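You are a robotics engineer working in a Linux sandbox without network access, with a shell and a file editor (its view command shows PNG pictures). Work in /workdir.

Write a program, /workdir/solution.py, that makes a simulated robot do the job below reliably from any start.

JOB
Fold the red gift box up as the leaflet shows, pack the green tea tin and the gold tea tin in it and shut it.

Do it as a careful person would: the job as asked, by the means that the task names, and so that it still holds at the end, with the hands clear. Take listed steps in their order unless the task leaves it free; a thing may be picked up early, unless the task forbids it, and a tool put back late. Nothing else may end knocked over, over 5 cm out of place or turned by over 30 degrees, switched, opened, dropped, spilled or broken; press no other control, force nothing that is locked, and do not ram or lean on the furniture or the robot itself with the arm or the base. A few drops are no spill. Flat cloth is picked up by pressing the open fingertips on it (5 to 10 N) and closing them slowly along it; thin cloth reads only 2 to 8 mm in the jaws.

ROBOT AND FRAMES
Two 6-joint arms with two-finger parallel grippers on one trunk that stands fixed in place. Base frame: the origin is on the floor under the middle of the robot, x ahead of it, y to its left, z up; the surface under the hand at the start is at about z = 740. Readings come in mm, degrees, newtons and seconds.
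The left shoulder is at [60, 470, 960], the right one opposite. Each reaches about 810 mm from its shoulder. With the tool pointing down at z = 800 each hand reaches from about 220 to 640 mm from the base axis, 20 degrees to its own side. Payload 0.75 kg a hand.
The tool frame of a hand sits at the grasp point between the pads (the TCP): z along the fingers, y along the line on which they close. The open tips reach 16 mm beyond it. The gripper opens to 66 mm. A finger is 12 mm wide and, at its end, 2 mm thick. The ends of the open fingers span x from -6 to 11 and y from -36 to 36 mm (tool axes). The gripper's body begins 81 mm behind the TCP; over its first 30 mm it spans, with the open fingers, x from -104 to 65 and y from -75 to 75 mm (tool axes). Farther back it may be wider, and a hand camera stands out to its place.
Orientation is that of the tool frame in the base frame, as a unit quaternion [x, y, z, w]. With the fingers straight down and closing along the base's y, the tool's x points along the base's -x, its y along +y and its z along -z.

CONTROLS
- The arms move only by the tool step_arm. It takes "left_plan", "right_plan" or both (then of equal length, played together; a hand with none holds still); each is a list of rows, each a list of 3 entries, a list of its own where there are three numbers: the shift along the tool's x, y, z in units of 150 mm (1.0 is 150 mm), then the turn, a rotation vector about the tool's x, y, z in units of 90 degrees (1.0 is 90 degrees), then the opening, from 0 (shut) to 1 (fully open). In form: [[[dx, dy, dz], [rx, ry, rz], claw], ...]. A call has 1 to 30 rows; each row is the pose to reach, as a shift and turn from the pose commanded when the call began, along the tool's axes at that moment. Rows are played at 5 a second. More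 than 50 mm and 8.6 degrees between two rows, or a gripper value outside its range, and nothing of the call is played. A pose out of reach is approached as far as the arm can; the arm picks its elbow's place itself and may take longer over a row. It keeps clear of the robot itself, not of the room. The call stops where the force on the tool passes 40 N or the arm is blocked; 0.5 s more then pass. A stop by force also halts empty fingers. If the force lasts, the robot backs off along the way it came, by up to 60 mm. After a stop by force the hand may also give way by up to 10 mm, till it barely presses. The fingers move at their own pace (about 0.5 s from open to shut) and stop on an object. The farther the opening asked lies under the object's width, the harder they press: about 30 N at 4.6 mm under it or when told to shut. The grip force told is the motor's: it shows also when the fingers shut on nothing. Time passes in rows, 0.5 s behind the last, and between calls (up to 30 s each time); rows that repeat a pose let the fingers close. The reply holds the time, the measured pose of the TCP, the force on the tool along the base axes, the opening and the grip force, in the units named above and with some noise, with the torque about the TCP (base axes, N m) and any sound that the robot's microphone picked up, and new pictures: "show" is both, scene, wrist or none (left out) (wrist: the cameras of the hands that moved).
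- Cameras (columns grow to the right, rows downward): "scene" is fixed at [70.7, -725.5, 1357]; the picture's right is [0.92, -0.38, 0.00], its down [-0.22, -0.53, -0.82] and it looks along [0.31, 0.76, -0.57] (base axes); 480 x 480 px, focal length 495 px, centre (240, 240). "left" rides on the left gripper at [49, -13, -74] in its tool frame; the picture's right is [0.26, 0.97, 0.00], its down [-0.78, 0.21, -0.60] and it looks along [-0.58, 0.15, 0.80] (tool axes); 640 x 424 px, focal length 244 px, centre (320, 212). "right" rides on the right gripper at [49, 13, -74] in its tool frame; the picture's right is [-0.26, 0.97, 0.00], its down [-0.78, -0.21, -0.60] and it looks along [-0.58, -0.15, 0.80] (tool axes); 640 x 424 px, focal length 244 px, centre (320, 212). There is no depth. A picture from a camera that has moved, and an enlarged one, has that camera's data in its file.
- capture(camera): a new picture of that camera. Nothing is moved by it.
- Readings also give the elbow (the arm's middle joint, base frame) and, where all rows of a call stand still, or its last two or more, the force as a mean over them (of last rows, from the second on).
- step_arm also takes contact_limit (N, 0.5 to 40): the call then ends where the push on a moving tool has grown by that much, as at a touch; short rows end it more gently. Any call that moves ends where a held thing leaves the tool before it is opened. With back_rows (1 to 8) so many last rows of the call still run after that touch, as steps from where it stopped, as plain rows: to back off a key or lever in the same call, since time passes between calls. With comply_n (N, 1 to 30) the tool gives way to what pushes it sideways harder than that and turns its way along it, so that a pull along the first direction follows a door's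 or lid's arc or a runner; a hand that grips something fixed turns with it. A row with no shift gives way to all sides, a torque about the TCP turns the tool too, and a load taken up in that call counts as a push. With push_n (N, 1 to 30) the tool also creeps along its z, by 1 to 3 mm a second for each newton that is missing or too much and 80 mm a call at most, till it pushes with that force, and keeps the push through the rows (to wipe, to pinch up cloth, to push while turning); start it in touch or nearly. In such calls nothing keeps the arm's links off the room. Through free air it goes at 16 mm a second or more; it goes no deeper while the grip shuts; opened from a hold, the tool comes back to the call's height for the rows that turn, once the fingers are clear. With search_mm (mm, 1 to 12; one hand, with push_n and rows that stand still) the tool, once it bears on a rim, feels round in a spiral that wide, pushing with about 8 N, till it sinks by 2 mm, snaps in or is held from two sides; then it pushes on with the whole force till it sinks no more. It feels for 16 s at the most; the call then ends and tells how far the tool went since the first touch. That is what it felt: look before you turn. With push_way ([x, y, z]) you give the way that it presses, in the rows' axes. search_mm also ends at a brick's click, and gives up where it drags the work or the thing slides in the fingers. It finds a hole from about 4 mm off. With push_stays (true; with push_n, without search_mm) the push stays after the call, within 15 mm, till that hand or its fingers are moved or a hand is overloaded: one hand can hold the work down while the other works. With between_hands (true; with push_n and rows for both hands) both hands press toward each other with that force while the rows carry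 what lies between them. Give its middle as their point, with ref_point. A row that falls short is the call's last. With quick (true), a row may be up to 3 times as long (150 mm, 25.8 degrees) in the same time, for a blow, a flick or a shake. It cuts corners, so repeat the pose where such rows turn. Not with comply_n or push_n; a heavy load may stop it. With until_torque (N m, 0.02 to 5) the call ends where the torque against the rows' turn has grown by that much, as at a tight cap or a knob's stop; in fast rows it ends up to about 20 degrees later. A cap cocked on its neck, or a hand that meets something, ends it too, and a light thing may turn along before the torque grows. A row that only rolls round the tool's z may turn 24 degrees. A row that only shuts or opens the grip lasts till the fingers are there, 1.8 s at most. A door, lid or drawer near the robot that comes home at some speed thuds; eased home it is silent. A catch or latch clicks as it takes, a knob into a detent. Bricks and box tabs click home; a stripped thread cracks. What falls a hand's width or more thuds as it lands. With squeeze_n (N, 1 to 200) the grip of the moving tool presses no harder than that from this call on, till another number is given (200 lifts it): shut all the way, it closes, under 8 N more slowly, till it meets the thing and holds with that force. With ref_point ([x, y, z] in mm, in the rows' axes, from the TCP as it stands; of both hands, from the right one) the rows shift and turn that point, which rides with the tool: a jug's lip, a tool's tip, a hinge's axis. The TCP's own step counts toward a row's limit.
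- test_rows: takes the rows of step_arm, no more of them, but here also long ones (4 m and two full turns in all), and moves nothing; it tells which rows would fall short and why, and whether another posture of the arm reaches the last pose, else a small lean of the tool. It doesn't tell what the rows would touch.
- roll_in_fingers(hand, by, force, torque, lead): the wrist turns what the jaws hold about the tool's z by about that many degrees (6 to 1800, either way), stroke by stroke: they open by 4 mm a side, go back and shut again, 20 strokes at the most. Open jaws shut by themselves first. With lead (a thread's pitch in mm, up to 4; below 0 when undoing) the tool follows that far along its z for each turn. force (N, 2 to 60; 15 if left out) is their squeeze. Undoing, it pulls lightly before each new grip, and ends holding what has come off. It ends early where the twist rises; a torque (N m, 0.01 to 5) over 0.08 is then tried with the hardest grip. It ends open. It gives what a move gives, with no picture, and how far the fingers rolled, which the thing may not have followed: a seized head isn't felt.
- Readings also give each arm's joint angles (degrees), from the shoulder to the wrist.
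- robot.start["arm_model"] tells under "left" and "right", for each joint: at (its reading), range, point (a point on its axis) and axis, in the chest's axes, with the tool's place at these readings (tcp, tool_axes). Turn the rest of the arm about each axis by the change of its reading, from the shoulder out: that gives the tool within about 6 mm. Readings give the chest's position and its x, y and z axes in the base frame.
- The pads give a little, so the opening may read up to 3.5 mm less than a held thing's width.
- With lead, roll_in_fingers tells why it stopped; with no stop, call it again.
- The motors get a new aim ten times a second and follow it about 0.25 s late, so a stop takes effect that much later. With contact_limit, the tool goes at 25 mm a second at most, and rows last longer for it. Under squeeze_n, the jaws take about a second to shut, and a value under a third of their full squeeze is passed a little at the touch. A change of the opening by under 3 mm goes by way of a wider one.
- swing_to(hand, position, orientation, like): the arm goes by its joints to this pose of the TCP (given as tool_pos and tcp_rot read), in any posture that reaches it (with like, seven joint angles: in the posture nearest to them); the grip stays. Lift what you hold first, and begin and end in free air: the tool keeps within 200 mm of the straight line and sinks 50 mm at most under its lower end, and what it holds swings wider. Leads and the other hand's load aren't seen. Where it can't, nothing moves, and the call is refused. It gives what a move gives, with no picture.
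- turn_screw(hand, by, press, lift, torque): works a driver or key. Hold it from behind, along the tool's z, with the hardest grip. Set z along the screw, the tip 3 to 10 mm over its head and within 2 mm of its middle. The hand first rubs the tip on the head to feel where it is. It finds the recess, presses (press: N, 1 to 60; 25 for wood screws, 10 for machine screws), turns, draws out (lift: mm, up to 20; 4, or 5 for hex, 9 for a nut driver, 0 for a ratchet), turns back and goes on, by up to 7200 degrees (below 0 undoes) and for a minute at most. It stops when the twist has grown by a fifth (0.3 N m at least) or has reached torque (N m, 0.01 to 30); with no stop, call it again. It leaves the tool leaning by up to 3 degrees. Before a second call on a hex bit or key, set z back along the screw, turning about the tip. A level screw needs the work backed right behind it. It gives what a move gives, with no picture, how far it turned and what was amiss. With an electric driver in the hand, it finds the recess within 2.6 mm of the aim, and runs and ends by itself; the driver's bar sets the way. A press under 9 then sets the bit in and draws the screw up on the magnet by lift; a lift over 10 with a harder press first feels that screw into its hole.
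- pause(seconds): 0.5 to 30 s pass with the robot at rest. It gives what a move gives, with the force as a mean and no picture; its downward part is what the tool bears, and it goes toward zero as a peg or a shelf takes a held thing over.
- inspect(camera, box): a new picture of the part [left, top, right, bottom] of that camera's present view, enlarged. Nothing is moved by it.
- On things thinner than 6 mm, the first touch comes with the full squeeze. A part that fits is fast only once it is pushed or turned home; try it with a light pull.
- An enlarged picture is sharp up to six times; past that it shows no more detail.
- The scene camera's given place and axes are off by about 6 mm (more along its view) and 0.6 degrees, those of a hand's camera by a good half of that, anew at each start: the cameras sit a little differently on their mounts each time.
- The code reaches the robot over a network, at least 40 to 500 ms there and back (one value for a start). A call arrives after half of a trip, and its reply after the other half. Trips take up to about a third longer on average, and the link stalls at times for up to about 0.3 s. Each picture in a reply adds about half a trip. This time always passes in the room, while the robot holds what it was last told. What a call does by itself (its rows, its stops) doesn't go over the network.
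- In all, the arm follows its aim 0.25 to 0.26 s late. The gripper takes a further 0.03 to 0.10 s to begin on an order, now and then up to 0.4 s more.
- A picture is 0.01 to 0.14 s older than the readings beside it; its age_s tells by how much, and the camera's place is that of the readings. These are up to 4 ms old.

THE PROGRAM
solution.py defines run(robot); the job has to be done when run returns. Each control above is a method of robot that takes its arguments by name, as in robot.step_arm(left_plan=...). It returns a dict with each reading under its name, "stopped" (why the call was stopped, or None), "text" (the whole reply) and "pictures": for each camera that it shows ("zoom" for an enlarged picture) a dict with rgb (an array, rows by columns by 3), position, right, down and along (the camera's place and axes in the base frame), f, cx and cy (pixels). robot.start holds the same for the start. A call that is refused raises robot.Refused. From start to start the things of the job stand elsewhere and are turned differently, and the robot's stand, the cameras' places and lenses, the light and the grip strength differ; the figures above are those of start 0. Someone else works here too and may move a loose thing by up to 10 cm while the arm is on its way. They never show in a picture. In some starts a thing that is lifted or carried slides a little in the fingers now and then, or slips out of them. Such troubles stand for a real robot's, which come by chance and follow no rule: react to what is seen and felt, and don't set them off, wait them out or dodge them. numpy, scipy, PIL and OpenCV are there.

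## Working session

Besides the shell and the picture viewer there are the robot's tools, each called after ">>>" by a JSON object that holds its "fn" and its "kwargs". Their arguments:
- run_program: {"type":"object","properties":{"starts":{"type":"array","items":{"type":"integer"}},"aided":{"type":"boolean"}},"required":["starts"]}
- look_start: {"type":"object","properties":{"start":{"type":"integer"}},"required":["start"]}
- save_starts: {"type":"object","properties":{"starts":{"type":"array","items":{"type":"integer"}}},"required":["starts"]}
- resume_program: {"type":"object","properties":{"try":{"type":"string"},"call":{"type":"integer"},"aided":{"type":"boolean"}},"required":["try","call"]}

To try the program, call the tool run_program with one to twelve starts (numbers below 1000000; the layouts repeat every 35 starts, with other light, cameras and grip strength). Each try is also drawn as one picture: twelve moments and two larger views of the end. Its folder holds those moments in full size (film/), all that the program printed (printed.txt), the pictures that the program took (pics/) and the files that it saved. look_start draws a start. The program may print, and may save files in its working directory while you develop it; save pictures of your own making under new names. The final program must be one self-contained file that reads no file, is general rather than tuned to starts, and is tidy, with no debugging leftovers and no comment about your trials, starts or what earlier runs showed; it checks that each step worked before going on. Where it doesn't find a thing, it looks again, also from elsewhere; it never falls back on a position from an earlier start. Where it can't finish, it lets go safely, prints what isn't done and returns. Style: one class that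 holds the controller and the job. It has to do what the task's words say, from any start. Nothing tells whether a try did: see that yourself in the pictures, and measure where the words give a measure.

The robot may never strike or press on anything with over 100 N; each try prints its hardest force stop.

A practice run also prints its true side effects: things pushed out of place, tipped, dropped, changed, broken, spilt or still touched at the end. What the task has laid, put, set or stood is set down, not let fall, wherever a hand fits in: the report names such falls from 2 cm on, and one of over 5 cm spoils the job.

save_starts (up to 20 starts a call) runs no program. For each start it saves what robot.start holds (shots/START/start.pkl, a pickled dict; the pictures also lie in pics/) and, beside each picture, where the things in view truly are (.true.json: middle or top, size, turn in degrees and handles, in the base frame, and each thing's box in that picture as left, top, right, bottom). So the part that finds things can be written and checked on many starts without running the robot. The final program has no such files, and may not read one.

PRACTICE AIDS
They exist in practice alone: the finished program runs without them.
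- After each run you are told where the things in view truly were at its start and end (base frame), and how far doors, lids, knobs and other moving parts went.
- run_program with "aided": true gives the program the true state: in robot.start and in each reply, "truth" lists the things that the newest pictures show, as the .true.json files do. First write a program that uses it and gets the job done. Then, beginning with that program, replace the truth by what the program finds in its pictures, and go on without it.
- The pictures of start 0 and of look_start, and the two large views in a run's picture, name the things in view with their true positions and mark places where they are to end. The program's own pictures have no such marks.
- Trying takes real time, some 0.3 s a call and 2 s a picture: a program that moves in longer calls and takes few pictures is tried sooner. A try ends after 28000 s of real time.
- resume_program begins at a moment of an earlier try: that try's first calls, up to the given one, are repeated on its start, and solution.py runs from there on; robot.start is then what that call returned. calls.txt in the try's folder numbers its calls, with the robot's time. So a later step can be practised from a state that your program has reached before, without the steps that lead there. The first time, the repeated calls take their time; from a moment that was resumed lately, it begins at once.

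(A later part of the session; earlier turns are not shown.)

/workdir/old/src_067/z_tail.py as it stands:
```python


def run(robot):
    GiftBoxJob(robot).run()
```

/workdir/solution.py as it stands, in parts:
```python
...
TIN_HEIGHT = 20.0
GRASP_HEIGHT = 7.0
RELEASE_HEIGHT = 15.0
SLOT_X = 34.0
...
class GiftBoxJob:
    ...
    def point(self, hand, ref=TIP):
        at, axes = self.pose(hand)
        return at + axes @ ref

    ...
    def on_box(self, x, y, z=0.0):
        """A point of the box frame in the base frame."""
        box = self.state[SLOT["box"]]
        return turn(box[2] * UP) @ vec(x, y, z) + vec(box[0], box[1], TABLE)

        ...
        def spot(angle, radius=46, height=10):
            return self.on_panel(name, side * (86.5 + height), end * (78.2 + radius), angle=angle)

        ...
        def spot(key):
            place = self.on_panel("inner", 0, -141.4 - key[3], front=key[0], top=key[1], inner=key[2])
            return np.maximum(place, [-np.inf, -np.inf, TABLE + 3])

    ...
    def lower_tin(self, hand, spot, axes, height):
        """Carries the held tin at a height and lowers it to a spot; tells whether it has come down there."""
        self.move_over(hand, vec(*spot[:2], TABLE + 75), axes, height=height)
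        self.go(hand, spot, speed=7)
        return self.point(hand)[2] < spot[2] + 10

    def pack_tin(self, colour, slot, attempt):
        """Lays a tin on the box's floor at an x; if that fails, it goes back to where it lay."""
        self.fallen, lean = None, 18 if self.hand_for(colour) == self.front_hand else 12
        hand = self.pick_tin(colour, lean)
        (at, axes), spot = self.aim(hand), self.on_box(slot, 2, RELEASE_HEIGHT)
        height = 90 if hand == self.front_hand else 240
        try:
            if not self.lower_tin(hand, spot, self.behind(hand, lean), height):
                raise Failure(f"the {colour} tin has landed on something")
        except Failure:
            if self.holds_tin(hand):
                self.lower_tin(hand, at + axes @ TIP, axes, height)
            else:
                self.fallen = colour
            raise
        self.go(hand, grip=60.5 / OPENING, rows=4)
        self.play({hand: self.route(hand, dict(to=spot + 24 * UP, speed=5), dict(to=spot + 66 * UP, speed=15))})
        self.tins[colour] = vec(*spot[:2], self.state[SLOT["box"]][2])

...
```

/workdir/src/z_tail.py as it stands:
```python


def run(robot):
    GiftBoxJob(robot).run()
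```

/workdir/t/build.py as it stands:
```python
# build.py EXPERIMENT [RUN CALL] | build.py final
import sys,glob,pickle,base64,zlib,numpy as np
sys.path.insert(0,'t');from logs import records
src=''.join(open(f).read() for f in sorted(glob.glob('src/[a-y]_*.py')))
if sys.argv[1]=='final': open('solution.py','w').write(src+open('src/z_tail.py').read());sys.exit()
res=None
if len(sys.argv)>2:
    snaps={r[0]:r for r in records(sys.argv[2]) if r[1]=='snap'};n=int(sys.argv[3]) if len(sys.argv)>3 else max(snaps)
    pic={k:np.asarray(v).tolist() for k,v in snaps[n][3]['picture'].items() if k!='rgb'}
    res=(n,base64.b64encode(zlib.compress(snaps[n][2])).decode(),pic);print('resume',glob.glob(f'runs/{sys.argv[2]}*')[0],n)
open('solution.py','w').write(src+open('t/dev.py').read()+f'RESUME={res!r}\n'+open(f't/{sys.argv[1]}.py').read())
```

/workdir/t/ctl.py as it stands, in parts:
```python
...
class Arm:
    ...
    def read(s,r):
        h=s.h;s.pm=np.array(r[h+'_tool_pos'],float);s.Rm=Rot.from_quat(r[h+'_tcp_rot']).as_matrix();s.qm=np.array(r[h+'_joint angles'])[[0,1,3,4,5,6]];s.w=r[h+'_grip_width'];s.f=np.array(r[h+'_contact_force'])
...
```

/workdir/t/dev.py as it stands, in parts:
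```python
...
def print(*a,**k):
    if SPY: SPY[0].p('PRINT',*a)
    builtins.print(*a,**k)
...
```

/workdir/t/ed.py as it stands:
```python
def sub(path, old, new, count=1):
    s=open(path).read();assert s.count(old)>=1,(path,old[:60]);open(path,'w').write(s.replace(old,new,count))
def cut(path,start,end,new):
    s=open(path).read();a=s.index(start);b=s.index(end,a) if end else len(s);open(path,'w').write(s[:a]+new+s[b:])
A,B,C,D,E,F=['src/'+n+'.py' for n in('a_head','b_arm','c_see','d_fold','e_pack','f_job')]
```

```bash
cd /workdir && cat t/dev.py && cat t/s.sh && cat t/all.py && for d in runs/067*; do echo $d; grep -E "STOWED|lowered|pick z" $d/out.txt | cut -c1-220; done
```

```text
# ---- development aids
import sys, pickle, base64, zlib, time, traceback, builtins
np.set_printoptions(precision=1, suppress=True, linewidth=200)
NAME={'right side':'side+','left side':'side-','right front ear':'front ear+','left front ear':'front ear-','right back ear':'back ear+','left back ear':'back ear-','front wall':'front','wall top':'top','inner wall':'inner','back wall':'back','lid':'lid','right lid wing':'wing+','left lid wing':'wing-','lid flap':'flap'}
SHORT={n:''.join(w[0] for w in n.split())+n[-1] if n[-1] in '+-' else n for n in CREASES}
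OVERRIDE=False
def truth_of(r):
    T={x['name'].replace('red gift box ',''):x for x in r.get('truth') or []};b=T.get('red gift box')
    return (b['centre'][:2]+[b['yaw'],b['tilt']] if b else None),{NAME[k]:v['now'] for k,v in T.items() if k in NAME},T
def pack_view(v):
    p=dict(v.picture);p['rgb']=cv2.imencode('.png',p['rgb'])[1]
    return dict(name=v.name,picture=p,q=getattr(v,'q',None),width=getattr(v,'width',None),n=getattr(v,'n',0))
def unpack_view(j,d):
    p=dict(d['picture']);p['rgb']=cv2.imdecode(p['rgb'],1);v=j.make_view(d['name'],p);v.q,v.width,v.n=d['q'],d['width'],d['n'];return v
class Spy:
    def __init__(s,robot,n=0):
        s.r=robot;s.start=robot.start;s.n=n;s.Refused=robot.Refused;s.job=None;s.out=open('out.txt','w');s.log=open('log.pkl','wb');s.truth={};s.last={};s.clock=0
    def p(s,*a): builtins.print(f'[{s.n}]',*a,file=s.out,flush=True)
    def keep(s,*a): pickle.dump((s.n,*a),s.log);s.log.flush()
    def __getattr__(s,name):
        def f(**k):
            try: r=getattr(s.r,name)(**k)
            except s.Refused as e: s.p('  > REFUSED',str(e)[:200]);raise
            s.n+=1;s.last=r;s.clock=r.get('clock',s.clock)
            for l in r['text'].split('\n'):
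                if name in('step_arm','pause') and not l.startswith(('stops so far','left_','right_','chest','clock','left joints','right joints','truth')): s.p('  >',l[:220])
            if name=='step_arm':
                for h in HANDS:
                    F=norm(r.get(h+'_contact_force',[0,0,0]))
                    if F>29: s.p('  FORCE',h,round(F),sys._getframe(1).f_back.f_back.f_code.co_name,sys._getframe(4).f_code.co_name)
            if r.get('truth') and r.get('pictures'): s.truth.update({x['name']:x for x in r['truth']})
            return r
        return f
    def snap(s,tag=''):
        s.keep('snap',pickle.dumps({k:v for k,v in s.job.__dict__.items() if k not in("robot","outline","scene","play")}),pack_view(s.job.scene));s.p('SNAP',tag,f't={s.clock:.0f}')
def print(*a,**k):
    if SPY: SPY[0].p('PRINT',*a)
    builtins.print(*a,**k)
SPY=[]
def angles(a): return ' '.join(f'{SHORT[n]}={a[n]:.0f}' for n in CREASES if n in a and abs(a[n])>1.5)
def est(j): j.robot.p('   E',j.state[SLOT['box']],angles({n:j.angle(n) for n in CREASES}))
def judge(j,override=True):
    """compares the estimate with the truth seen since truth was cleared"""
    b,a,T=truth_of({'truth':list(j.robot.truth.values())})
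    if not a: est(j);return
    d=j.state[SLOT['box']]-b[:3] if b else np.zeros(3);d[2]=wrap(d[2]);bad=[]
    j.robot.p('   T',b,angles(a),'| err',d,angles({n:j.angle(n)-v for n,v in a.items() if abs(j.angle(n)-v)>3}))
    if norm(d[:2])>10 or abs(d[2])>2.5:
        bad.append('box')
        if OVERRIDE and override: j.state[SLOT['box']]-=d
    for n,v in a.items():
        if abs(j.angle(n)-v)>12:
            bad.append(n)
            if OVERRIDE and override: j.expect(n,v,3)
    if bad: j.robot.p('   VISION MISS',bad)
def wrap_dev():
    G=GiftBoxJob;look,find_tin,achieve,take,take_close,survey=G.look,G.find_tin,G.achieve,G.take,G.take_close,G.survey
    def w_take(j,n): v=take(j,n);v.n=j.robot.n;j.robot.keep('view',pack_view(v),j.robot.last.get('truth'));return v
    def w_close(j,P): v=take_close(j,P);v.n=j.robot.n;j.robot.keep('view',pack_view(v),j.robot.last.get('truth'));return v
    def w_look(j,*h,**k):
        before=(j.state.copy(),j.covariance.copy());j.robot.truth={};t=time.process_time();V=look(j,*h,**k)
        j.robot.keep('look',before,h,k,[v.n for v in V],list(j.robot.truth.values()),j.state.copy());judge(j);return V
    def w_tin(j,c,V):
        f=find_tin(j,c,V);t=j.robot.truth.get(c+' tea tin');j.robot.keep('tin',c,[v.n for v in V],j.state.copy(),t,f)
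        if t:
            tp=vec(*t['centre'][:2],t['yaw']);d=None if f is None else vec(*(f-tp)[:2],wrap(2*(f-tp)[2])/2)
            j.robot.p('   TIN',c,t['centre'],t['yaw'],t['tilt'],'err',d,'' if d is not None and norm(d[:2])<11 and abs(d[2])<5 else 'TIN MISS')
        else: j.robot.p('   TIN',c,f)
        return f
    def w_achieve(j,what,action,done,*a,**k):
        def act(attempt):
            j.robot.snap(f'{what} #{attempt}');action(attempt)
        return achieve(j,what,act,done,*a,**k)
    def w_survey(j):
        survey(j);judge(j);j.robot.p('   offsets',*[j.offsets(h) for h in HANDS],'table end',j.place_at(0,200)[0]+200)
    pry=G.pry
    def w_pry(j,hand,cr,edge,*a):
        n=j.robot.n;pry(j,hand,cr,edge,*a)
        if j.robot.n-n>14: j.robot.p('PRY repeated',edge,j.robot.n-n)
    G.pry=w_pry
    pick,lower,tray,go=G.pick_tin,G.lower_tin,G.look_into_tray,G.go
    def w_pick(j,*a):
        h=pick(j,*a);j.robot.p('   pick z',round(j.point(h)[2]-TABLE,1),'w',j.arms[h].width);return h
    def w_lower(j,h,*a):
        r=lower(j,h,*a);j.robot.p('   lowered',j.in_box(j.point(h)),'w',j.arms[h].width);return r
    def w_tray(j,c):
        tray(j,c);j.robot.p('   STOWED',*[f'{k} x{v[:,0].min():.0f}..{v[:,0].max():.0f} y{v[:,1].min():.0f}..{v[:,1].max():.0f}' for k,v in j.stowed.items()])
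    def w_go(j,h,*a,**k):
        go(j,h,*a,**k)
        if sys._getframe(1).f_code.co_name=='press_lid': j.robot.p('   press',round(j.point(h)[2]-a[0][2],1))
    G.pick_tin,G.lower_tin,G.look_into_tray,G.go=w_pick,w_lower,w_tray,w_go
    G.look,G.find_tin,G.achieve,G.take,G.take_close,G.survey=w_look,w_tin,w_achieve,w_take,w_close,w_survey
def where(j,h,ref=TIP,tag=''):
    at,ax=j.aim(h);j.robot.p(tag,h,'box',j.in_box(j.point(h,ref)),'aim',j.in_box(at+ax@ref),'q',j.arms[h].read_q.round(0),'w',j.arms[h].width)
def begin(robot):
    wrap_dev();spy=Spy(robot,RESUME[0] if RESUME else 0);SPY.append(spy);j=GiftBoxJob.__new__(GiftBoxJob)
    if RESUME:
        j.__dict__.update(pickle.loads(zlib.decompress(base64.b64decode(RESUME[1]))));j.robot=spy;j.outline=j.outline_samples()
        p=dict(RESUME[2]);p['rgb']=np.zeros((480,480,3),'u1');j.scene=j.make_view('scene',p)
        j.__dict__.setdefault('stowed',{});j.__dict__.setdefault('fallen',None)
    else:
        j.__init__(spy);spy.keep('start',robot.start)
    spy.job=j;return j
def run(robot):
    j=begin(robot)
    try: experiment(j)
    except Exception: j.robot.p(traceback.format_exc()[-900:])
    j.robot.snap('end');j.robot.p('cpu',time.process_time())
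def cheat(j,cam='left'):
    j.robot.truth={};v=j.take(cam);judge(j,False);return v
def miss(j,h,tip):
    at,ax=j.aim(h);return j.point(h,tip)-at-ax@tip
def rep(j,h,tip,tag):
    if 'DRY' in globals(): return
    o=HANDS[1-HANDS.index(h)];R=turn(-j.state[SLOT['box']][2]*UP)
    j.robot.p(tag,'tip',j.in_box(j.point(h,tip)),'miss',R@miss(j,h,tip),'other',R@miss(j,o,TIP),'F',R@np.array(j.robot.last.get(h+'_contact_force',[0,0,0])),'w',j.arms[h].width)
# s.sh RUN : short summary of all starts of a run
for d in runs/$1*; do echo "== $d $(grep -o 'table end.*' $d/out.txt) slips $(grep -c PRY $d/out.txt)"; grep -E "MISS|PRINT|>|#[1-9]|Trace|Error|SNAP end" $d/out.txt | grep -v "heard: click, click" | grep -v "None TIN MISS" | cut -c1-190 | head -${2:-12}; grep " T " $d/out.txt | tail -1 | cut -c1-200; done; date +%H:%M
def experiment(j): j.run()
runs/067_start13
[224]    pick z 7.3 w 55.1
[239]    STOWED green x-63..-5 y-62..59
[247]    pick z 5.6 w 55.4
[249]    lowered [-33.    2.7  13.6] w 55.4
[262]    STOWED green x-57..1 y-56..64
[285]    pick z 7.7 w 55.6
[288]    lowered [34.5  3.8 13.7] w 55.6
[301]    STOWED green x-74..-9 y-60..64 gold x3..61 y-49..72
runs/067_start15
[22]    pick z 6.1 w 55.1
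[250]    pick z 7.3 w 54.8
[252]    lowered [-34.9  -0.1  11.3] w 54.8
[265]    STOWED green x-58..2 y-60..62
[280]    pick z 7.2 w 55.3
[283]    lowered [33.6  2.8 13.3] w 55.3
[296]    STOWED gold x5..62 y-53..67 green x-70..-2 y-63..62
runs/067_start16
[20]    pick z 8.3 w 55.0
[35]    pick z 8.5 w 55.2
[278]    pick z 5.2 w 55.1
[280]    lowered [-34.8   2.   12.8] w 55.1
[293]    STOWED green x-60..-0 y-54..68
[308]    pick z 6.7 w 54.9
[311]    lowered [33.4  3.8 11.4] w 54.9
[324]    STOWED green x-69..-8 y-57..65 gold x5..61 y-51..69
runs/067_start20
[241]    pick z 5.3 w 55.1
[243]    lowered [-34.4   1.3  12.7] w 55.1
[256]    STOWED green x-60..0 y-48..74
[280]    pick z 7.5 w 55.0
[283]    lowered [33.5  3.2 12.8] w 55.0
[296]    STOWED gold x2..62 y-53..69 green x-69..-7 y-50..73
runs/067_start22
[22]    pick z 8.0 w 55.1
[247]    pick z 6.8 w 55.1
[249]    lowered [-35.    0.4  11.6] w 55.1
[262]    STOWED green x-58..-1 y-55..65
[277]    pick z 7.4 w 55.3
[280]    lowered [34.7  4.1 11.2] w 55.3
[293]    STOWED green x-70..-11 y-58..63 gold x3..60 y-48..72
runs/067_start25
[225]    pick z 6.4 w 55.2
[227]    lowered [-35.3   1.7  13.6] w 55.2
[240]    STOWED green x-59..-2 y-54..66
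[271]    pick z 6.9 w 55.2
[274]    lowered [34.4  4.  12.3] w 55.2
[287]    STOWED gold x3..60 y-51..69 green x-72..-11 y-57..65
runs/067_start26
[239]    pick z 6.6 w 54.9
[258]    STOWED
[266]    pick z 6.4 w 55.0
[268]    lowered [-35.7   1.5  12.5] w 55.0
[281]    STOWED green x-60..1 y-50..72
[303]    pick z 7.3 w 55.2
[306]    lowered [33.3  3.8 12.5] w 55.2
[319]    STOWED green x-80..-12 y-55..70 gold x4..60 y-50..70
[338]    STOWED green x-76..-3 y-55..72 gold x6..64 y-51..69
[365]    STOWED green x-74..-0 y-56..72 gold x7..66 y-52..69
runs/067_start28
[20]    pick z 9.0 w 55.0
[238]    pick z 6.0 w 55.2
[240]    lowered [-35.3   0.4  13.6] w 55.2
[253]    STOWED green x-58..0 y-57..64
[268]    pick z 8.2 w 55.0
[271]    lowered [34.3  4.4 13.4] w 55.0
[284]    STOWED green x-71..-7 y-60..63 gold x4..60 y-49..71
runs/067_start31
[225]    pick z 3.9 w 55.0
[228]    lowered [-32.9   1.1  11.4] w 55.0
[241]    STOWED green x-58..2 y-59..62
[256]    pick z 8.7 w 55.2
[259]    lowered [33.6  3.4 13.8] w 55.2
[272]    STOWED green x-68..-5 y-61..62 gold x4..60 y-50..70
runs/067_start33
[20]    pick z 8.0 w 55.2
[249]    pick z 6.5 w 55.4
[251]    lowered [-34.    1.1  12.2] w 55.4
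[264]    STOWED green x-61..0 y-54..68
[280]    pick z 9.0 w 55.8
[283]    lowered [33.1  3.6 13.6] w 55.8
[296]    STOWED gold x0..63 y-51..72 green x-70..-5 y-56..68
runs/067_start4
[220]    pick z 6.2 w 55.8
[235]    STOWED green x-64..-2 y-62..60
[243]    pick z 5.2 w 55.4
[245]    lowered [-34.    1.9  14. ] w 55.2
[258]    STOWED green x-57..-1 y-52..69
[273]    pick z 6.9 w 55.0
[276]    lowered [32.9  3.3 13. ] w 55.0
[289]    STOWED gold x4..61 y-53..67 green x-67..-9 y-53..68
runs/067_start9
[22]    pick z 7.4 w 55.1
[240]    pick z 8.3 w 55.2
[243]    lowered [-32.9   3.8  12.9] w 55.2
[256]    STOWED green x-60..-2 y-46..75
[263]    pick z 6.8 w 55.2
[265]    lowered [33.8  2.5 12.3] w 55.2
[278]    STOWED gold x1..58 y-58..63 green x-72..-9 y-45..78
```

```bash
cd /workdir && cat > t/tb.py <<'E'
# tb.py RUN : true tin places in the true box frame at each STOWED line
import sys,glob,re,numpy as np
for d in sorted(glob.glob(f'runs/{sys.argv[1]}*')):
    box=None;tin={};out=[]
    for l in open(d+'/out.txt'):
        m=re.search(r' T \[([^\]]*)\]',l)
        if m: box=[float(x) for x in m[1].split(',')]
        m=re.search(r'TIN (\w+) \[([^\]]*)\] (\S+) (\S+)',l)
        if m: tin[m[1]]=[float(x) for x in m[2].split(',')][:2]+[float(m[3])]
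        if 'STOWED' in l:
            s=''
            for c,t in tin.items():
                if c not in l: continue
                a=np.radians(box[2]);dx,dy=t[0]-box[0],t[1]-box[1]
                x,y=dx*np.cos(a)+dy*np.sin(a),-dx*np.sin(a)+dy*np.cos(a);w=(t[2]-box[2]+90)%180-90
                s+=f' {c[:2]}({x:.0f},{y:.0f},{w:.0f}|{abs(x)+28*np.cos(np.radians(w))+60*abs(np.sin(np.radians(w))):.0f})'
            out.append(s)
    print(d[5:],' ;'.join(out))
E
python3 t/tb.py 067; grep -B12 -m1 STOWED runs/067_start9/out.txt | cut -c1-200
```

```text
067_start13  gr(-33,-6,1|62) ; gr(-28,0,0|56) ; gr(-41,-2,4|73) go(32,7,-1|61)
067_start15  gr(-27,-1,2|57) ; gr(-36,-4,6|70) go(32,3,0|60)
067_start16  gr(-30,3,1|59) ; gr(-38,1,2|68) go(32,6,0|60)
067_start20  gr(-29,8,2|59) ; gr(-38,8,3|69) go(31,5,-2|61)
067_start22  gr(-29,2,-1|58) ; gr(-39,-1,1|68) go(32,9,1|61)
067_start25  gr(-30,1,0|58) ; gr(-41,0,2|71) go(32,6,0|60)
067_start26  ; gr(-29,7,2|60) ; gr(-45,4,5|78) go(31,7,0|59) ; gr(-39,5,7|74) go(33,6,1|62) ; gr(-38,4,9|75) go(35,5,1|64)
067_start28  gr(-29,-1,1|58) ; gr(-38,-3,4|70) go(32,8,0|60)
067_start31  gr(-28,-1,1|57) ; gr(-35,-2,4|67) go(33,7,0|61)
067_start33  gr(-30,3,2|60) ; gr(-37,3,4|69) go(31,7,-3|62)
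067_start4  gr(-32,-4,-3|63) ; gr(-29,5,0|57) ; gr(-38,4,1|67) go(32,4,0|60)
067_start9  gr(-31,12,0|59) ; gr(-41,14,-4|73) go(29,-1,-1|58)
[225]    T [408.0, -134.0, -1.0, 0] s+=91 s-=91 fe+=90 fe-=90 front=90 top=80 inner=99 lid=25 w+=99 w-=99 flap=59 | err [-5.7  0.3  0.2] 
[225] SNAP move the box #0 t=628
[233]    T [411.0, -2.0, 0.0, 0] s+=91 s-=91 fe+=90 fe-=90 front=90 top=80 inner=99 back=39 lid=25 w+=99 w-=99 flap=59 | err [-6.5  1.3  0.1] 
[233] SNAP pack the green tin #0 t=646
[235]    TIN green [540.0, 417.0, 750.0] -119.0 0 err [-4. -1.  1.] 
[237]    TIN green [540.0, 417.0, 750.0] -119.0 0 err [-4.5 -1.   1.8] 
[240]    pick z 8.3 w 55.2
[243]    lowered [-32.9   3.8  12.9] w 55.2
[250]    T [409.0, -2.0, 0.0, 0] s+=91 s-=90 fe+=90 fe-=90 front=90 top=80 inner=99 back=39 lid=25 w+=99 w-=99 flap=59 | err [-7.3  1.4  0.4] 
[254]    T [409.0, -2.0, 0.0, 0] s+=91 s-=90 fe+=90 fe-=90 be+=92 front=90 top=80 inner=99 lid=25 w+=99 w-=99 flap=59 | err [-6.9  1.3  0.4] 
[254]    TIN gold [383.0, -299.0, 750.0] 66.0 0 err None TIN MISS
[254]    TIN green [378.0, 10.0, 753.0] 180.0 0 err [-7.   3.8 -0.2] 
[256]    STOWED green x-60..-2 y-46..75
```

```bash
cd /workdir && cat > t/p68.py <<'E'
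exec(open('t/ed.py').read())
sub(A,"GRASP_HEIGHT = 7.0\nRELEASE_HEIGHT = 15.0","GRASP_HEIGHT = 8.0\nRELEASE_HEIGHT = 21.0  # lower down, the fingers are too thick for the gaps beside a tin")
sub(E,"return self.point(hand)[2] < spot[2] + 10","return self.point(hand)[2] < spot[2] + 5")
sub(E,"self.on_box(slot, 2, RELEASE_HEIGHT)","self.on_box(slot, 0, RELEASE_HEIGHT)")
E
python3 t/p68.py && python3 t/build.py all && python3 -c "import ast;ast.parse(open('solution.py').read())"; awk 'length>120' src/*.py
```

```text
(no output)
```

>>> {"fn": "run_program", "kwargs": {"starts": [105,106,107,112,119,122,123,124,126,128,134,137], "aided": true}}

```text
start 105: the program ran to its end; ended at 956 s after 326 calls; force stops 0; side effects: none; picture: runs/068_start105/film.png
truly, at the start (base frame, mm): red gift box middle [465.0, 137.0, 741.0], turned 146.0 degrees; green tea tin middle [336.0, 382.0, 750.0], turned -30.0 degrees; red gift box inside top [464.0, 135.0, 743.0], turned 146.0 degrees; gold tea tin middle [461.0, -327.0, 750.0], turned 148.0 degrees; red gift box lid middle [346.0, -38.0, 741.0], turned to 0.0 degrees (shut 90.0, open 0.0); red gift box lid flap middle [291.0, -119.0, 741.0], turned to 0.0 degrees (shut 90.0, open 0.0); red gift box left lid wing middle [429.0, -98.0, 741.0], turned to 0.0 degrees (shut 90.0, open 0.0); red gift box right lid wing middle [259.0, 17.0, 741.0], turned to 0.0 degrees (shut 90.0, open 0.0); red gift box right front ear middle [432.0, 289.0, 741.0], turned to -0.0 degrees (shut 90.0, open 0.0); red gift box back wall middle [404.0, 47.0, 741.0], turned to -0.0 degrees (shut 90.0, open 0.0); red gift box left back ear middle [498.0, -16.0, 741.0], turned to 0.0 degrees (shut 90.0, open 0.0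); red gift box wall top middle [542.0, 251.0, 741.0], turned to -0.0 degrees (shut 90.0, open 0.0); red gift box inner wall middle [559.0, 275.0, 741.0], turned to -0.0 degrees (shut 90.0, open 0.0); red gift box front wall middle [526.0, 226.0, 741.0], turned to -0.0 degrees (shut 90.0, open 0.0); red gift box right back ear middle [311.0, 111.0, 741.0], turned to 0.0 degrees (shut 90.0, open 0.0); red gift box right side middle [371.0, 200.0, 741.0], turned to -0.0 degrees (shut 90.0, open 0.0)
truly, at the end (base frame, mm): red gift box wall top middle [409.0, 77.0, 795.0], turned to 81.6 degrees (shut 90.0, open 0.0); red gift box front wall middle [409.0, 80.0, 768.0], turned to 89.5 degrees (shut 90.0, open 0.0); red gift box inner wall middle [409.0, 73.0, 769.0], turned to 97.7 degrees (shut 90.0, open 0.0); red gift box lid flap middle [409.0, 69.0, 766.0], turned to 85.0 degrees (shut 90.0, open 0.0); dotted back panel middle [470.0, -470.0, 812.0], turned 0.0 degrees; red gift box lid middle [407.0, -9.0, 791.0], turned to 94.7 degrees (shut 90.0, open 0.0); red gift box right lid wing middle [328.0, -5.0, 771.0], turned to 98.8 degrees (shut 90.0, open 0.0); red gift box right side middle [321.0, 0.0, 768.0], turned to 91.1 degrees (shut 90.0, open 0.0); red gift box left lid wing middle [486.0, -8.0, 771.0], turned to 99.5 degrees (shut 90.0, open 0.0); red gift box left side middle [493.0, -4.0, 768.0], turned to 91.0 degrees (shut 90.0, open 0.0); red gift box back wall middle [406.0, -84.0, 768.0], turned to 87.8 degrees (shut 90.0, open 0.0); front sign middle [335.0, -575.0, 764.0], turned -90.0 degrees; upright middle [605.0, -545.0, 829.0], turned -90.0 degrees; green ticket middle [415.0, -610.0, 766.0], turned -90.0 degrees; gift box leaflet middle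 [735.0, 4.0, 873.0], turned -95.0 degrees; upright middle [605.0, -605.0, 829.0], turned -90.0 degrees
truly, parts that move: red gift box lid turns from 90 (shut) to 0 (open) degrees: 0 at the start, -0.2 to 94.7 on the way, 94.7 at the end; red gift box lid flap turns from 90 (shut) to 0 (open) degrees: 0 at the start, 0 to 119.2 on the way, 85 at the end; red gift box left lid wing turns from 90 (shut) to 0 (open) degrees: 0 at the start, 0 to 172 on the way, 99.5 at the end; red gift box right lid wing turns from 90 (shut) to 0 (open) degrees: 0 at the start, 0 to 172 on the way, 98.8 at the end; red gift box right front ear turns from 90 (shut) to 0 (open) degrees: -0 at the start, -52.4 to 164.9 on the way, 89.6 at the end; red gift box back wall turns from 90 (shut) to 0 (open) degrees: -0 at the start, -0.3 to 90.5 on the way, 87.8 at the end; red gift box left back ear turns from 90 (shut) to 0 (open) degrees: 0 at the start, -58 to 164.3 on the way, 89.5 at the end; red gift box wall top turns from 90 (shut) to 0 (open) degrees: -0 at the start, -0 to 97.5 on the way, 81.6 at the end
Could not pack the green tin at this try: a move was stopped.
The box is folded, packed and shut.

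start 106: the program ran to its end; ended at 861 s after 301 calls; force stops 0; side effects: none; picture: runs/068_start106/film.png
truly, at the start (base frame, mm): red gift box middle [364.0, 83.0, 741.0], turned 171.0 degrees; green tea tin middle [426.0, 444.0, 750.0], turned -88.0 degrees; red gift box inside top [364.0, 81.0, 743.0], turned 171.0 degrees; gold tea tin middle [410.0, -269.0, 750.0], turned 138.0 degrees; red gift box back wall middle [347.0, -24.0, 741.0], turned to -0.0 degrees (shut 90.0, open 0.0); red gift box lid middle [331.0, -126.0, 741.0], turned to 0.0 degrees (shut 90.0, open 0.0); red gift box wall top middle [386.0, 220.0, 741.0], turned to -0.0 degrees (shut 90.0, open 0.0); red gift box inner wall middle [391.0, 249.0, 741.0], turned to -0.0 degrees (shut 90.0, open 0.0); red gift box front wall middle [381.0, 190.0, 741.0], turned to -0.0 degrees (shut 90.0, open 0.0); red gift box left back ear middle [459.0, -41.0, 741.0], turned to 0.0 degrees (shut 90.0, open 0.0); red gift box right front ear middle [270.0, 207.0, 741.0], turned to -0.0 degrees (shut 90.0, open 0.0); red gift box right back ear middle [236.0, -5.0, 741.0], turned to 0.0 degrees (shut 90.0, open 0.0); red gift box left lid wing middle [432.0, -145.0, 741.0], turned to 0.0 degrees (shut 90.0, open 0.0); red gift box right lid wing middle [230.0, -113.0, 741.0], turned to 0.0 degrees (shut 90.0, open 0.0); red gift box left side middle [476.0, 65.0, 741.0], turned to -0.0 degrees (shut 90.0, open 0.0); red gift box right side middle [253.0, 101.0, 741.0], turned to -0.0 degrees (shut 90.0, open 0.0)
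truly, at the end (base frame, mm): red gift box wall top middle [400.0, 76.0, 795.0], turned to 81.9 degrees (shut 90.0, open 0.0); red gift box front wall middle [400.0, 80.0, 768.0], turned to 89.5 degrees (shut 90.0, open 0.0); red gift box inner wall middle [400.0, 73.0, 769.0], turned to 97.2 degrees (shut 90.0, open 0.0); red gift box lid flap middle [400.0, 68.0, 766.0], turned to 85.1 degrees (shut 90.0, open 0.0); dotted back panel middle [420.0, -470.0, 812.0], turned 0.0 degrees; red gift box lid middle [400.0, -9.0, 791.0], turned to 94.6 degrees (shut 90.0, open 0.0); red gift box left lid wing middle [478.0, -7.0, 771.0], turned to 99.3 degrees (shut 90.0, open 0.0); red gift box right lid wing middle [321.0, -6.0, 771.0], turned to 98.9 degrees (shut 90.0, open 0.0); red gift box left side middle [486.0, -2.0, 768.0], turned to 91.0 degrees (shut 90.0, open 0.0); red gift box right side middle [314.0, -2.0, 768.0], turned to 91.1 degrees (shut 90.0, open 0.0); red gift box back wall middle [399.0, -85.0, 768.0], turned to 87.8 degrees (shut 90.0, open 0.0); purple ticket middle [445.0, -540.0, 766.0], turned -90.0 degrees; gift box leaflet middle [699.0, 49.0, 873.0], turned -81.0 degrees
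truly, parts that move: red gift box back wall turns from 90 (shut) to 0 (open) degrees: -0 at the start, -0.8 to 90.6 on the way, 87.8 at the end; red gift box lid turns from 90 (shut) to 0 (open) degrees: 0 at the start, -0.2 to 94.7 on the way, 94.6 at the end; red gift box wall top turns from 90 (shut) to 0 (open) degrees: -0 at the start, -0 to 97.7 on the way, 81.9 at the end; red gift box inner wall turns from 90 (shut) to 0 (open) degrees: -0 at the start, -0 to 99.7 on the way, 97.2 at the end; red gift box front wall turns from 90 (shut) to 0 (open) degrees: -0 at the start, -0 to 90.5 on the way, 89.5 at the end; red gift box left back ear turns from 90 (shut) to 0 (open) degrees: 0 at the start, -58.1 to 165.5 on the way, 89.5 at the end; red gift box right front ear turns from 90 (shut) to 0 (open) degrees: -0 at the start, -54.5 to 159.6 on the way, 89.6 at the end; red gift box right back ear turns from 90 (shut) to 0 (open) degrees: 0 at the start, -59.6 to 163.1 on the way, 89.5 at the end
The box is folded, packed and shut.

start 107: the program ran to its end; ended at 882 s after 320 calls; force stops 0; side effects: none; picture: runs/068_start107/film.png
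truly, at the start (base frame, mm): red gift box middle [389.0, 148.0, 741.0], turned 142.0 degrees; green tea tin middle [386.0, 447.0, 750.0], turned 95.0 degrees; red gift box inside top [388.0, 147.0, 743.0], turned 142.0 degrees; gold tea tin middle [395.0, -309.0, 750.0], turned -71.0 degrees; red gift box left lid wing middle [338.0, -84.0, 741.0], turned to 0.0 degrees (shut 90.0, open 0.0); red gift box left back ear middle [412.0, -6.0, 741.0], turned to 0.0 degrees (shut 90.0, open 0.0); red gift box lid middle [259.0, -18.0, 741.0], turned to -0.0 degrees (shut 90.0, open 0.0); red gift box back wall middle [323.0, 63.0, 741.0], turned to -0.0 degrees (shut 90.0, open 0.0); red gift box right front ear middle [366.0, 302.0, 741.0], turned to -0.0 degrees (shut 90.0, open 0.0); red gift box lid flap middle [199.0, -96.0, 741.0], turned to 0.0 degrees (shut 90.0, open 0.0); red gift box left side middle [478.0, 78.0, 741.0], turned to -0.0 degrees (shut 90.0, open 0.0); red gift box inner wall middle [492.0, 280.0, 741.0], turned to -0.0 degrees (shut 90.0, open 0.0); red gift box wall top middle [474.0, 257.0, 741.0], turned to -0.0 degrees (shut 90.0, open 0.0); red gift box front wall middle [456.0, 233.0, 741.0], turned to -0.0 degrees (shut 90.0, open 0.0); red gift box right back ear middle [234.0, 133.0, 741.0], turned to 0.0 degrees (shut 90.0, open 0.0); red gift box right side middle [300.0, 218.0, 741.0], turned to 0.0 degrees (shut 90.0, open 0.0)
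truly, at the end (base frame, mm): red gift box middle [402.0, 5.0, 741.0], turned -179.0 degrees; red gift box wall top middle [401.0, 83.0, 795.0], turned to 81.4 degrees (shut 90.0, open 0.0); red gift box front wall middle [401.0, 86.0, 768.0], turned to 89.5 degrees (shut 90.0, open 0.0); red gift box inner wall middle [401.0, 79.0, 769.0], turned to 97.8 degrees (shut 90.0, open 0.0); red gift box lid flap middle [401.0, 75.0, 766.0], turned to 85.1 degrees (shut 90.0, open 0.0); dotted back panel middle [420.0, -470.0, 812.0], turned 0.0 degrees; red gift box lid middle [402.0, -3.0, 791.0], turned to 94.7 degrees (shut 90.0, open 0.0); red gift box left lid wing middle [481.0, 1.0, 771.0], turned to 99.0 degrees (shut 90.0, open 0.0); red gift box left side middle [488.0, 6.0, 768.0], turned to 90.9 degrees (shut 90.0, open 0.0); red gift box right lid wing middle [323.0, -2.0, 771.0], turned to 99.1 degrees (shut 90.0, open 0.0); red gift box right side middle [316.0, 3.0, 768.0], turned to 90.5 degrees (shut 90.0, open 0.0); red gift box back wall middle [404.0, -78.0, 768.0], turned to 87.8 degrees (shut 90.0, open 0.0); red gift box right back ear middle [347.0, -75.0, 768.0], turned to 89.5 degrees (shut 90.0, open 0.0); purple ticket middle [445.0, -540.0, 766.0], turned -90.0 degrees; orange ticket middle [365.0, -540.0, 766.0], turned -90.0 degrees; front sign middle [285.0, -575.0, 764.0], turned -90.0 degrees
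truly, parts that move: red gift box left lid wing turns from 90 (shut) to 0 (open) degrees: 0 at the start, 0 to 172 on the way, 99 at the end; red gift box left back ear turns from 90 (shut) to 0 (open) degrees: 0 at the start, -57.1 to 160.5 on the way, 89.5 at the end; red gift box lid turns from 90 (shut) to 0 (open) degrees: -0 at the start, -0.3 to 94.7 on the way, 94.7 at the end; red gift box back wall turns from 90 (shut) to 0 (open) degrees: -0 at the start, -0.8 to 90.5 on the way, 87.8 at the end; red gift box right front ear turns from 90 (shut) to 0 (open) degrees: -0 at the start, -54.7 to 160.5 on the way, 89.6 at the end; red gift box lid flap turns from 90 (shut) to 0 (open) degrees: 0 at the start, 0 to 119.2 on the way, 85.1 at the end; red gift box left side turns from 90 (shut) to 0 (open) degrees: -0 at the start, -0 to 154.3 on the way, 90.9 at the end; red gift box inner wall turns from 90 (shut) to 0 (open) degrees: -0 at the start, -0 to 99.9 on the way, 97.8 at the end
The box is folded, packed and shut.

start 112: the program ran to its end; ended at 984 s after 323 calls; force stops 0; side effects: none; picture: runs/068_start112/film.png
truly, at the start (base frame, mm): red gift box middle [382.0, 0.0, 741.0], turned -5.0 degrees; green tea tin middle [356.0, 403.0, 750.0], turned 21.0 degrees; red gift box inside top [382.0, 2.0, 743.0], turned -5.0 degrees; gold tea tin middle [442.0, -328.0, 750.0], turned -161.0 degrees; red gift box lid middle [400.0, 211.0, 741.0], turned to 0.0 degrees (shut 90.0, open 0.0); red gift box left lid wing middle [298.0, 223.0, 741.0], turned to 0.0 degrees (shut 90.0, open 0.0); red gift box lid flap middle [408.0, 309.0, 741.0], turned to 0.0 degrees (shut 90.0, open 0.0); red gift box back wall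 middle [391.0, 108.0, 741.0], turned to -0.0 degrees (shut 90.0, open 0.0); red gift box right lid wing middle [502.0, 205.0, 741.0], turned to 0.0 degrees (shut 90.0, open 0.0); red gift box front wall middle [372.0, -108.0, 741.0], turned to -0.0 degrees (shut 90.0, open 0.0); red gift box wall top middle [370.0, -137.0, 741.0], turned to -0.0 degrees (shut 90.0, open 0.0); red gift box left back ear middle [278.0, 117.0, 741.0], turned to 0.0 degrees (shut 90.0, open 0.0); red gift box left front ear middle [260.0, -97.0, 741.0], turned to -0.0 degrees (shut 90.0, open 0.0); red gift box inner wall middle [367.0, -167.0, 741.0], turned to -0.0 degrees (shut 90.0, open 0.0); red gift box right back ear middle [503.0, 98.0, 741.0], turned to 0.0 degrees (shut 90.0, open 0.0); red gift box left side middle [269.0, 10.0, 741.0], turned to -0.0 degrees (shut 90.0, open 0.0)
truly, at the end (base frame, mm): red gift box middle [402.0, 0.0, 741.0], turned -1.0 degrees; red gift box inside top [402.0, 2.0, 743.0], turned -1.0 degrees; red gift box wall top middle [401.0, -78.0, 795.0], turned to 80.7 degrees (shut 90.0, open 0.0); red gift box front wall middle [401.0, -81.0, 768.0], turned to 89.5 degrees (shut 90.0, open 0.0); red gift box inner wall middle [401.0, -74.0, 769.0], turned to 98.4 degrees (shut 90.0, open 0.0); red gift box lid flap middle [401.0, -70.0, 766.0], turned to 85.1 degrees (shut 90.0, open 0.0); red gift box lid middle [402.0, 7.0, 791.0], turned to 94.7 degrees (shut 90.0, open 0.0); red gift box right lid wing middle [480.0, 4.0, 771.0], turned to 100.0 degrees (shut 90.0, open 0.0); red gift box right side middle [488.0, -1.0, 768.0], turned to 90.3 degrees (shut 90.0, open 0.0); red gift box left lid wing middle [323.0, 6.0, 771.0], turned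 to 99.9 degrees (shut 90.0, open 0.0); red gift box left side middle [316.0, 1.0, 768.0], turned to 91.1 degrees (shut 90.0, open 0.0); red gift box back wall middle [403.0, 83.0, 768.0], turned to 87.8 degrees (shut 90.0, open 0.0); gift box leaflet middle [696.0, -29.0, 873.0], turned -99.0 degrees; dotted back panel middle [470.0, -470.0, 812.0], turned 0.0 degrees; orange ticket middle [415.0, -540.0, 766.0], turned -90.0 degrees; front sign middle [335.0, -575.0, 764.0], turned -90.0 degrees
truly, parts that move: red gift box lid turns from 90 (shut) to 0 (open) degrees: 0 at the start, -0.2 to 94.7 on the way, 94.7 at the end; red gift box left lid wing turns from 90 (shut) to 0 (open) degrees: 0 at the start, 0 to 172 on the way, 99.9 at the end; red gift box lid flap turns from 90 (shut) to 0 (open) degrees: 0 at the start, 0 to 116.6 on the way, 85.1 at the end; red gift box back wall turns from 90 (shut) to 0 (open) degrees: -0 at the start, -0.2 to 90.6 on the way, 87.8 at the end; red gift box right lid wing turns from 90 (shut) to 0 (open) degrees: 0 at the start, 0 to 172 on the way, 100 at the end; red gift box front wall turns from 90 (shut) to 0 (open) degrees: -0 at the start, -0.1 to 90.5 on the way, 89.5 at the end; red gift box wall top turns from 90 (shut) to 0 (open) degrees: -0 at the start, -0 to 98.5 on the way, 80.7 at the end; red gift box left back ear turns from 90 (shut) to 0 (open) degrees: 0 at the start, -57.7 to 162.1 on the way, 89.5 at the end
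The box is folded, packed and shut.

start 119: the program ran to its end; ended at 848 s after 336 calls; force stops 0; side effects: none; picture: runs/068_start119/film.png
truly, at the start (base frame, mm): red gift box middle [382.0, 48.0, 741.0], turned -168.0 degrees; green tea tin middle [331.0, 370.0, 750.0], turned -144.0 degrees; red gift box inside top [383.0, 46.0, 743.0], turned -168.0 degrees; gold tea tin middle [450.0, -376.0, 750.0], turned 7.0 degrees; red gift box lid middle [426.0, -159.0, 741.0], turned to 0.0 degrees (shut 90.0, open 0.0); red gift box right lid wing middle [326.0, -184.0, 741.0], turned to 0.0 degrees (shut 90.0, open 0.0); red gift box wall top middle [354.0, 183.0, 741.0], turned to -0.0 degrees (shut 90.0, open 0.0); red gift box inner wall middle [348.0, 212.0, 741.0], turned to -0.0 degrees (shut 90.0, open 0.0); red gift box front wall middle [360.0, 154.0, 741.0], turned to -0.0 degrees (shut 90.0, open 0.0); red gift box back wall middle [405.0, -58.0, 741.0], turned to -0.0 degrees (shut 90.0, open 0.0); red gift box right back ear middle [294.0, -81.0, 741.0], turned to 0.0 degrees (shut 90.0, open 0.0); red gift box lid flap middle [446.0, -255.0, 741.0], turned to 0.0 degrees (shut 90.0, open 0.0); red gift box left front ear middle [471.0, 176.0, 741.0], turned to -0.0 degrees (shut 90.0, open 0.0); red gift box left lid wing middle [527.0, -141.0, 741.0], turned to 0.0 degrees (shut 90.0, open 0.0); red gift box right front ear middle [250.0, 129.0, 741.0], turned to -0.0 degrees (shut 90.0, open 0.0); red gift box left back ear middle [515.0, -34.0, 741.0], turned to 0.0 degrees (shut 90.0, open 0.0)
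truly, at the end (base frame, mm): red gift box wall top middle [397.0, 74.0, 795.0], turned to 79.6 degrees (shut 90.0, open 0.0); red gift box front wall middle [397.0, 77.0, 768.0], turned to 89.6 degrees (shut 90.0, open 0.0); red gift box inner wall middle [397.0, 70.0, 770.0], turned to 99.5 degrees (shut 90.0, open 0.0); red gift box lid flap middle [397.0, 66.0, 766.0], turned to 85.1 degrees (shut 90.0, open 0.0); red gift box lid middle [399.0, -11.0, 791.0], turned to 94.7 degrees (shut 90.0, open 0.0); dotted back panel middle [420.0, -520.0, 812.0], turned 0.0 degrees; red gift box left lid wing middle [478.0, -8.0, 771.0], turned to 98.5 degrees (shut 90.0, open 0.0); red gift box left side middle [485.0, -3.0, 768.0], turned to 91.1 degrees (shut 90.0, open 0.0); red gift box right lid wing middle [319.0, -10.0, 771.0], turned to 97.6 degrees (shut 90.0, open 0.0); red gift box right side middle [312.0, -6.0, 768.0], turned to 90.5 degrees (shut 90.0, open 0.0); red gift box back wall middle [400.0, -87.0, 768.0], turned to 87.8 degrees (shut 90.0, open 0.0); gift box leaflet middle [689.0, -69.0, 873.0], turned -86.0 degrees
truly, parts that move: red gift box lid turns from 90 (shut) to 0 (open) degrees: 0 at the start, -0.2 to 94.7 on the way, 94.7 at the end; red gift box right lid wing turns from 90 (shut) to 0 (open) degrees: 0 at the start, 0 to 172 on the way, 97.6 at the end; red gift box wall top turns from 90 (shut) to 0 (open) degrees: -0 at the start, -0 to 97.8 on the way, 79.6 at the end; red gift box inner wall turns from 90 (shut) to 0 (open) degrees: -0 at the start, -0 to 100.7 on the way, 99.5 at the end; red gift box front wall turns from 90 (shut) to 0 (open) degrees: -0 at the start, -0.1 to 90.5 on the way, 89.6 at the end; red gift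 box back wall turns from 90 (shut) to 0 (open) degrees: -0 at the start, -0.3 to 90.5 on the way, 87.8 at the end; red gift box right back ear turns from 90 (shut) to 0 (open) degrees: 0 at the start, -59 to 162.7 on the way, 89.5 at the end; red gift box lid flap turns from 90 (shut) to 0 (open) degrees: 0 at the start, 0 to 118.3 on the way, 85.1 at the end
Could not pack the green tin at this try: a move was stopped.
The box is folded, packed and shut.

start 122: the program ran to its end; ended at 765 s after 291 calls; force stops 0; side effects: none; picture: runs/068_start122/film.png
truly, at the start (base frame, mm): red gift box middle [421.0, 61.0, 741.0], turned -176.0 degrees; green tea tin middle [358.0, 330.0, 750.0], turned 93.0 degrees; red gift box inside top [421.0, 60.0, 743.0], turned -176.0 degrees; gold tea tin middle [437.0, -423.0, 750.0], turned -29.0 degrees; red gift box right lid wing middle [333.0, -160.0, 741.0], turned to 0.0 degrees (shut 90.0, open 0.0); red gift box lid middle [435.0, -150.0, 741.0], turned to 0.0 degrees (shut 90.0, open 0.0); red gift box lid flap middle [442.0, -248.0, 741.0], turned to 0.0 degrees (shut 90.0, open 0.0); red gift box back wall middle [428.0, -47.0, 741.0], turned to -0.0 degrees (shut 90.0, open 0.0); red gift box right back ear middle [315.0, -54.0, 741.0], turned to 0.0 degrees (shut 90.0, open 0.0); red gift box right front ear middle [301.0, 161.0, 741.0], turned to -0.0 degrees (shut 90.0, open 0.0); red gift box right side middle [308.0, 54.0, 741.0], turned to -0.0 degrees (shut 90.0, open 0.0); red gift box left lid wing middle [537.0, -146.0, 741.0], turned to 0.0 degrees (shut 90.0, open 0.0); red gift box front wall middle [414.0, 169.0, 741.0], turned to -0.0 degrees (shut 90.0, open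 0.0); red gift box wall top middle [412.0, 199.0, 741.0], turned to -0.0 degrees (shut 90.0, open 0.0); red gift box inner wall middle [410.0, 229.0, 741.0], turned to -0.0 degrees (shut 90.0, open 0.0); red gift box left back ear middle [541.0, -38.0, 741.0], turned to 0.0 degrees (shut 90.0, open 0.0)
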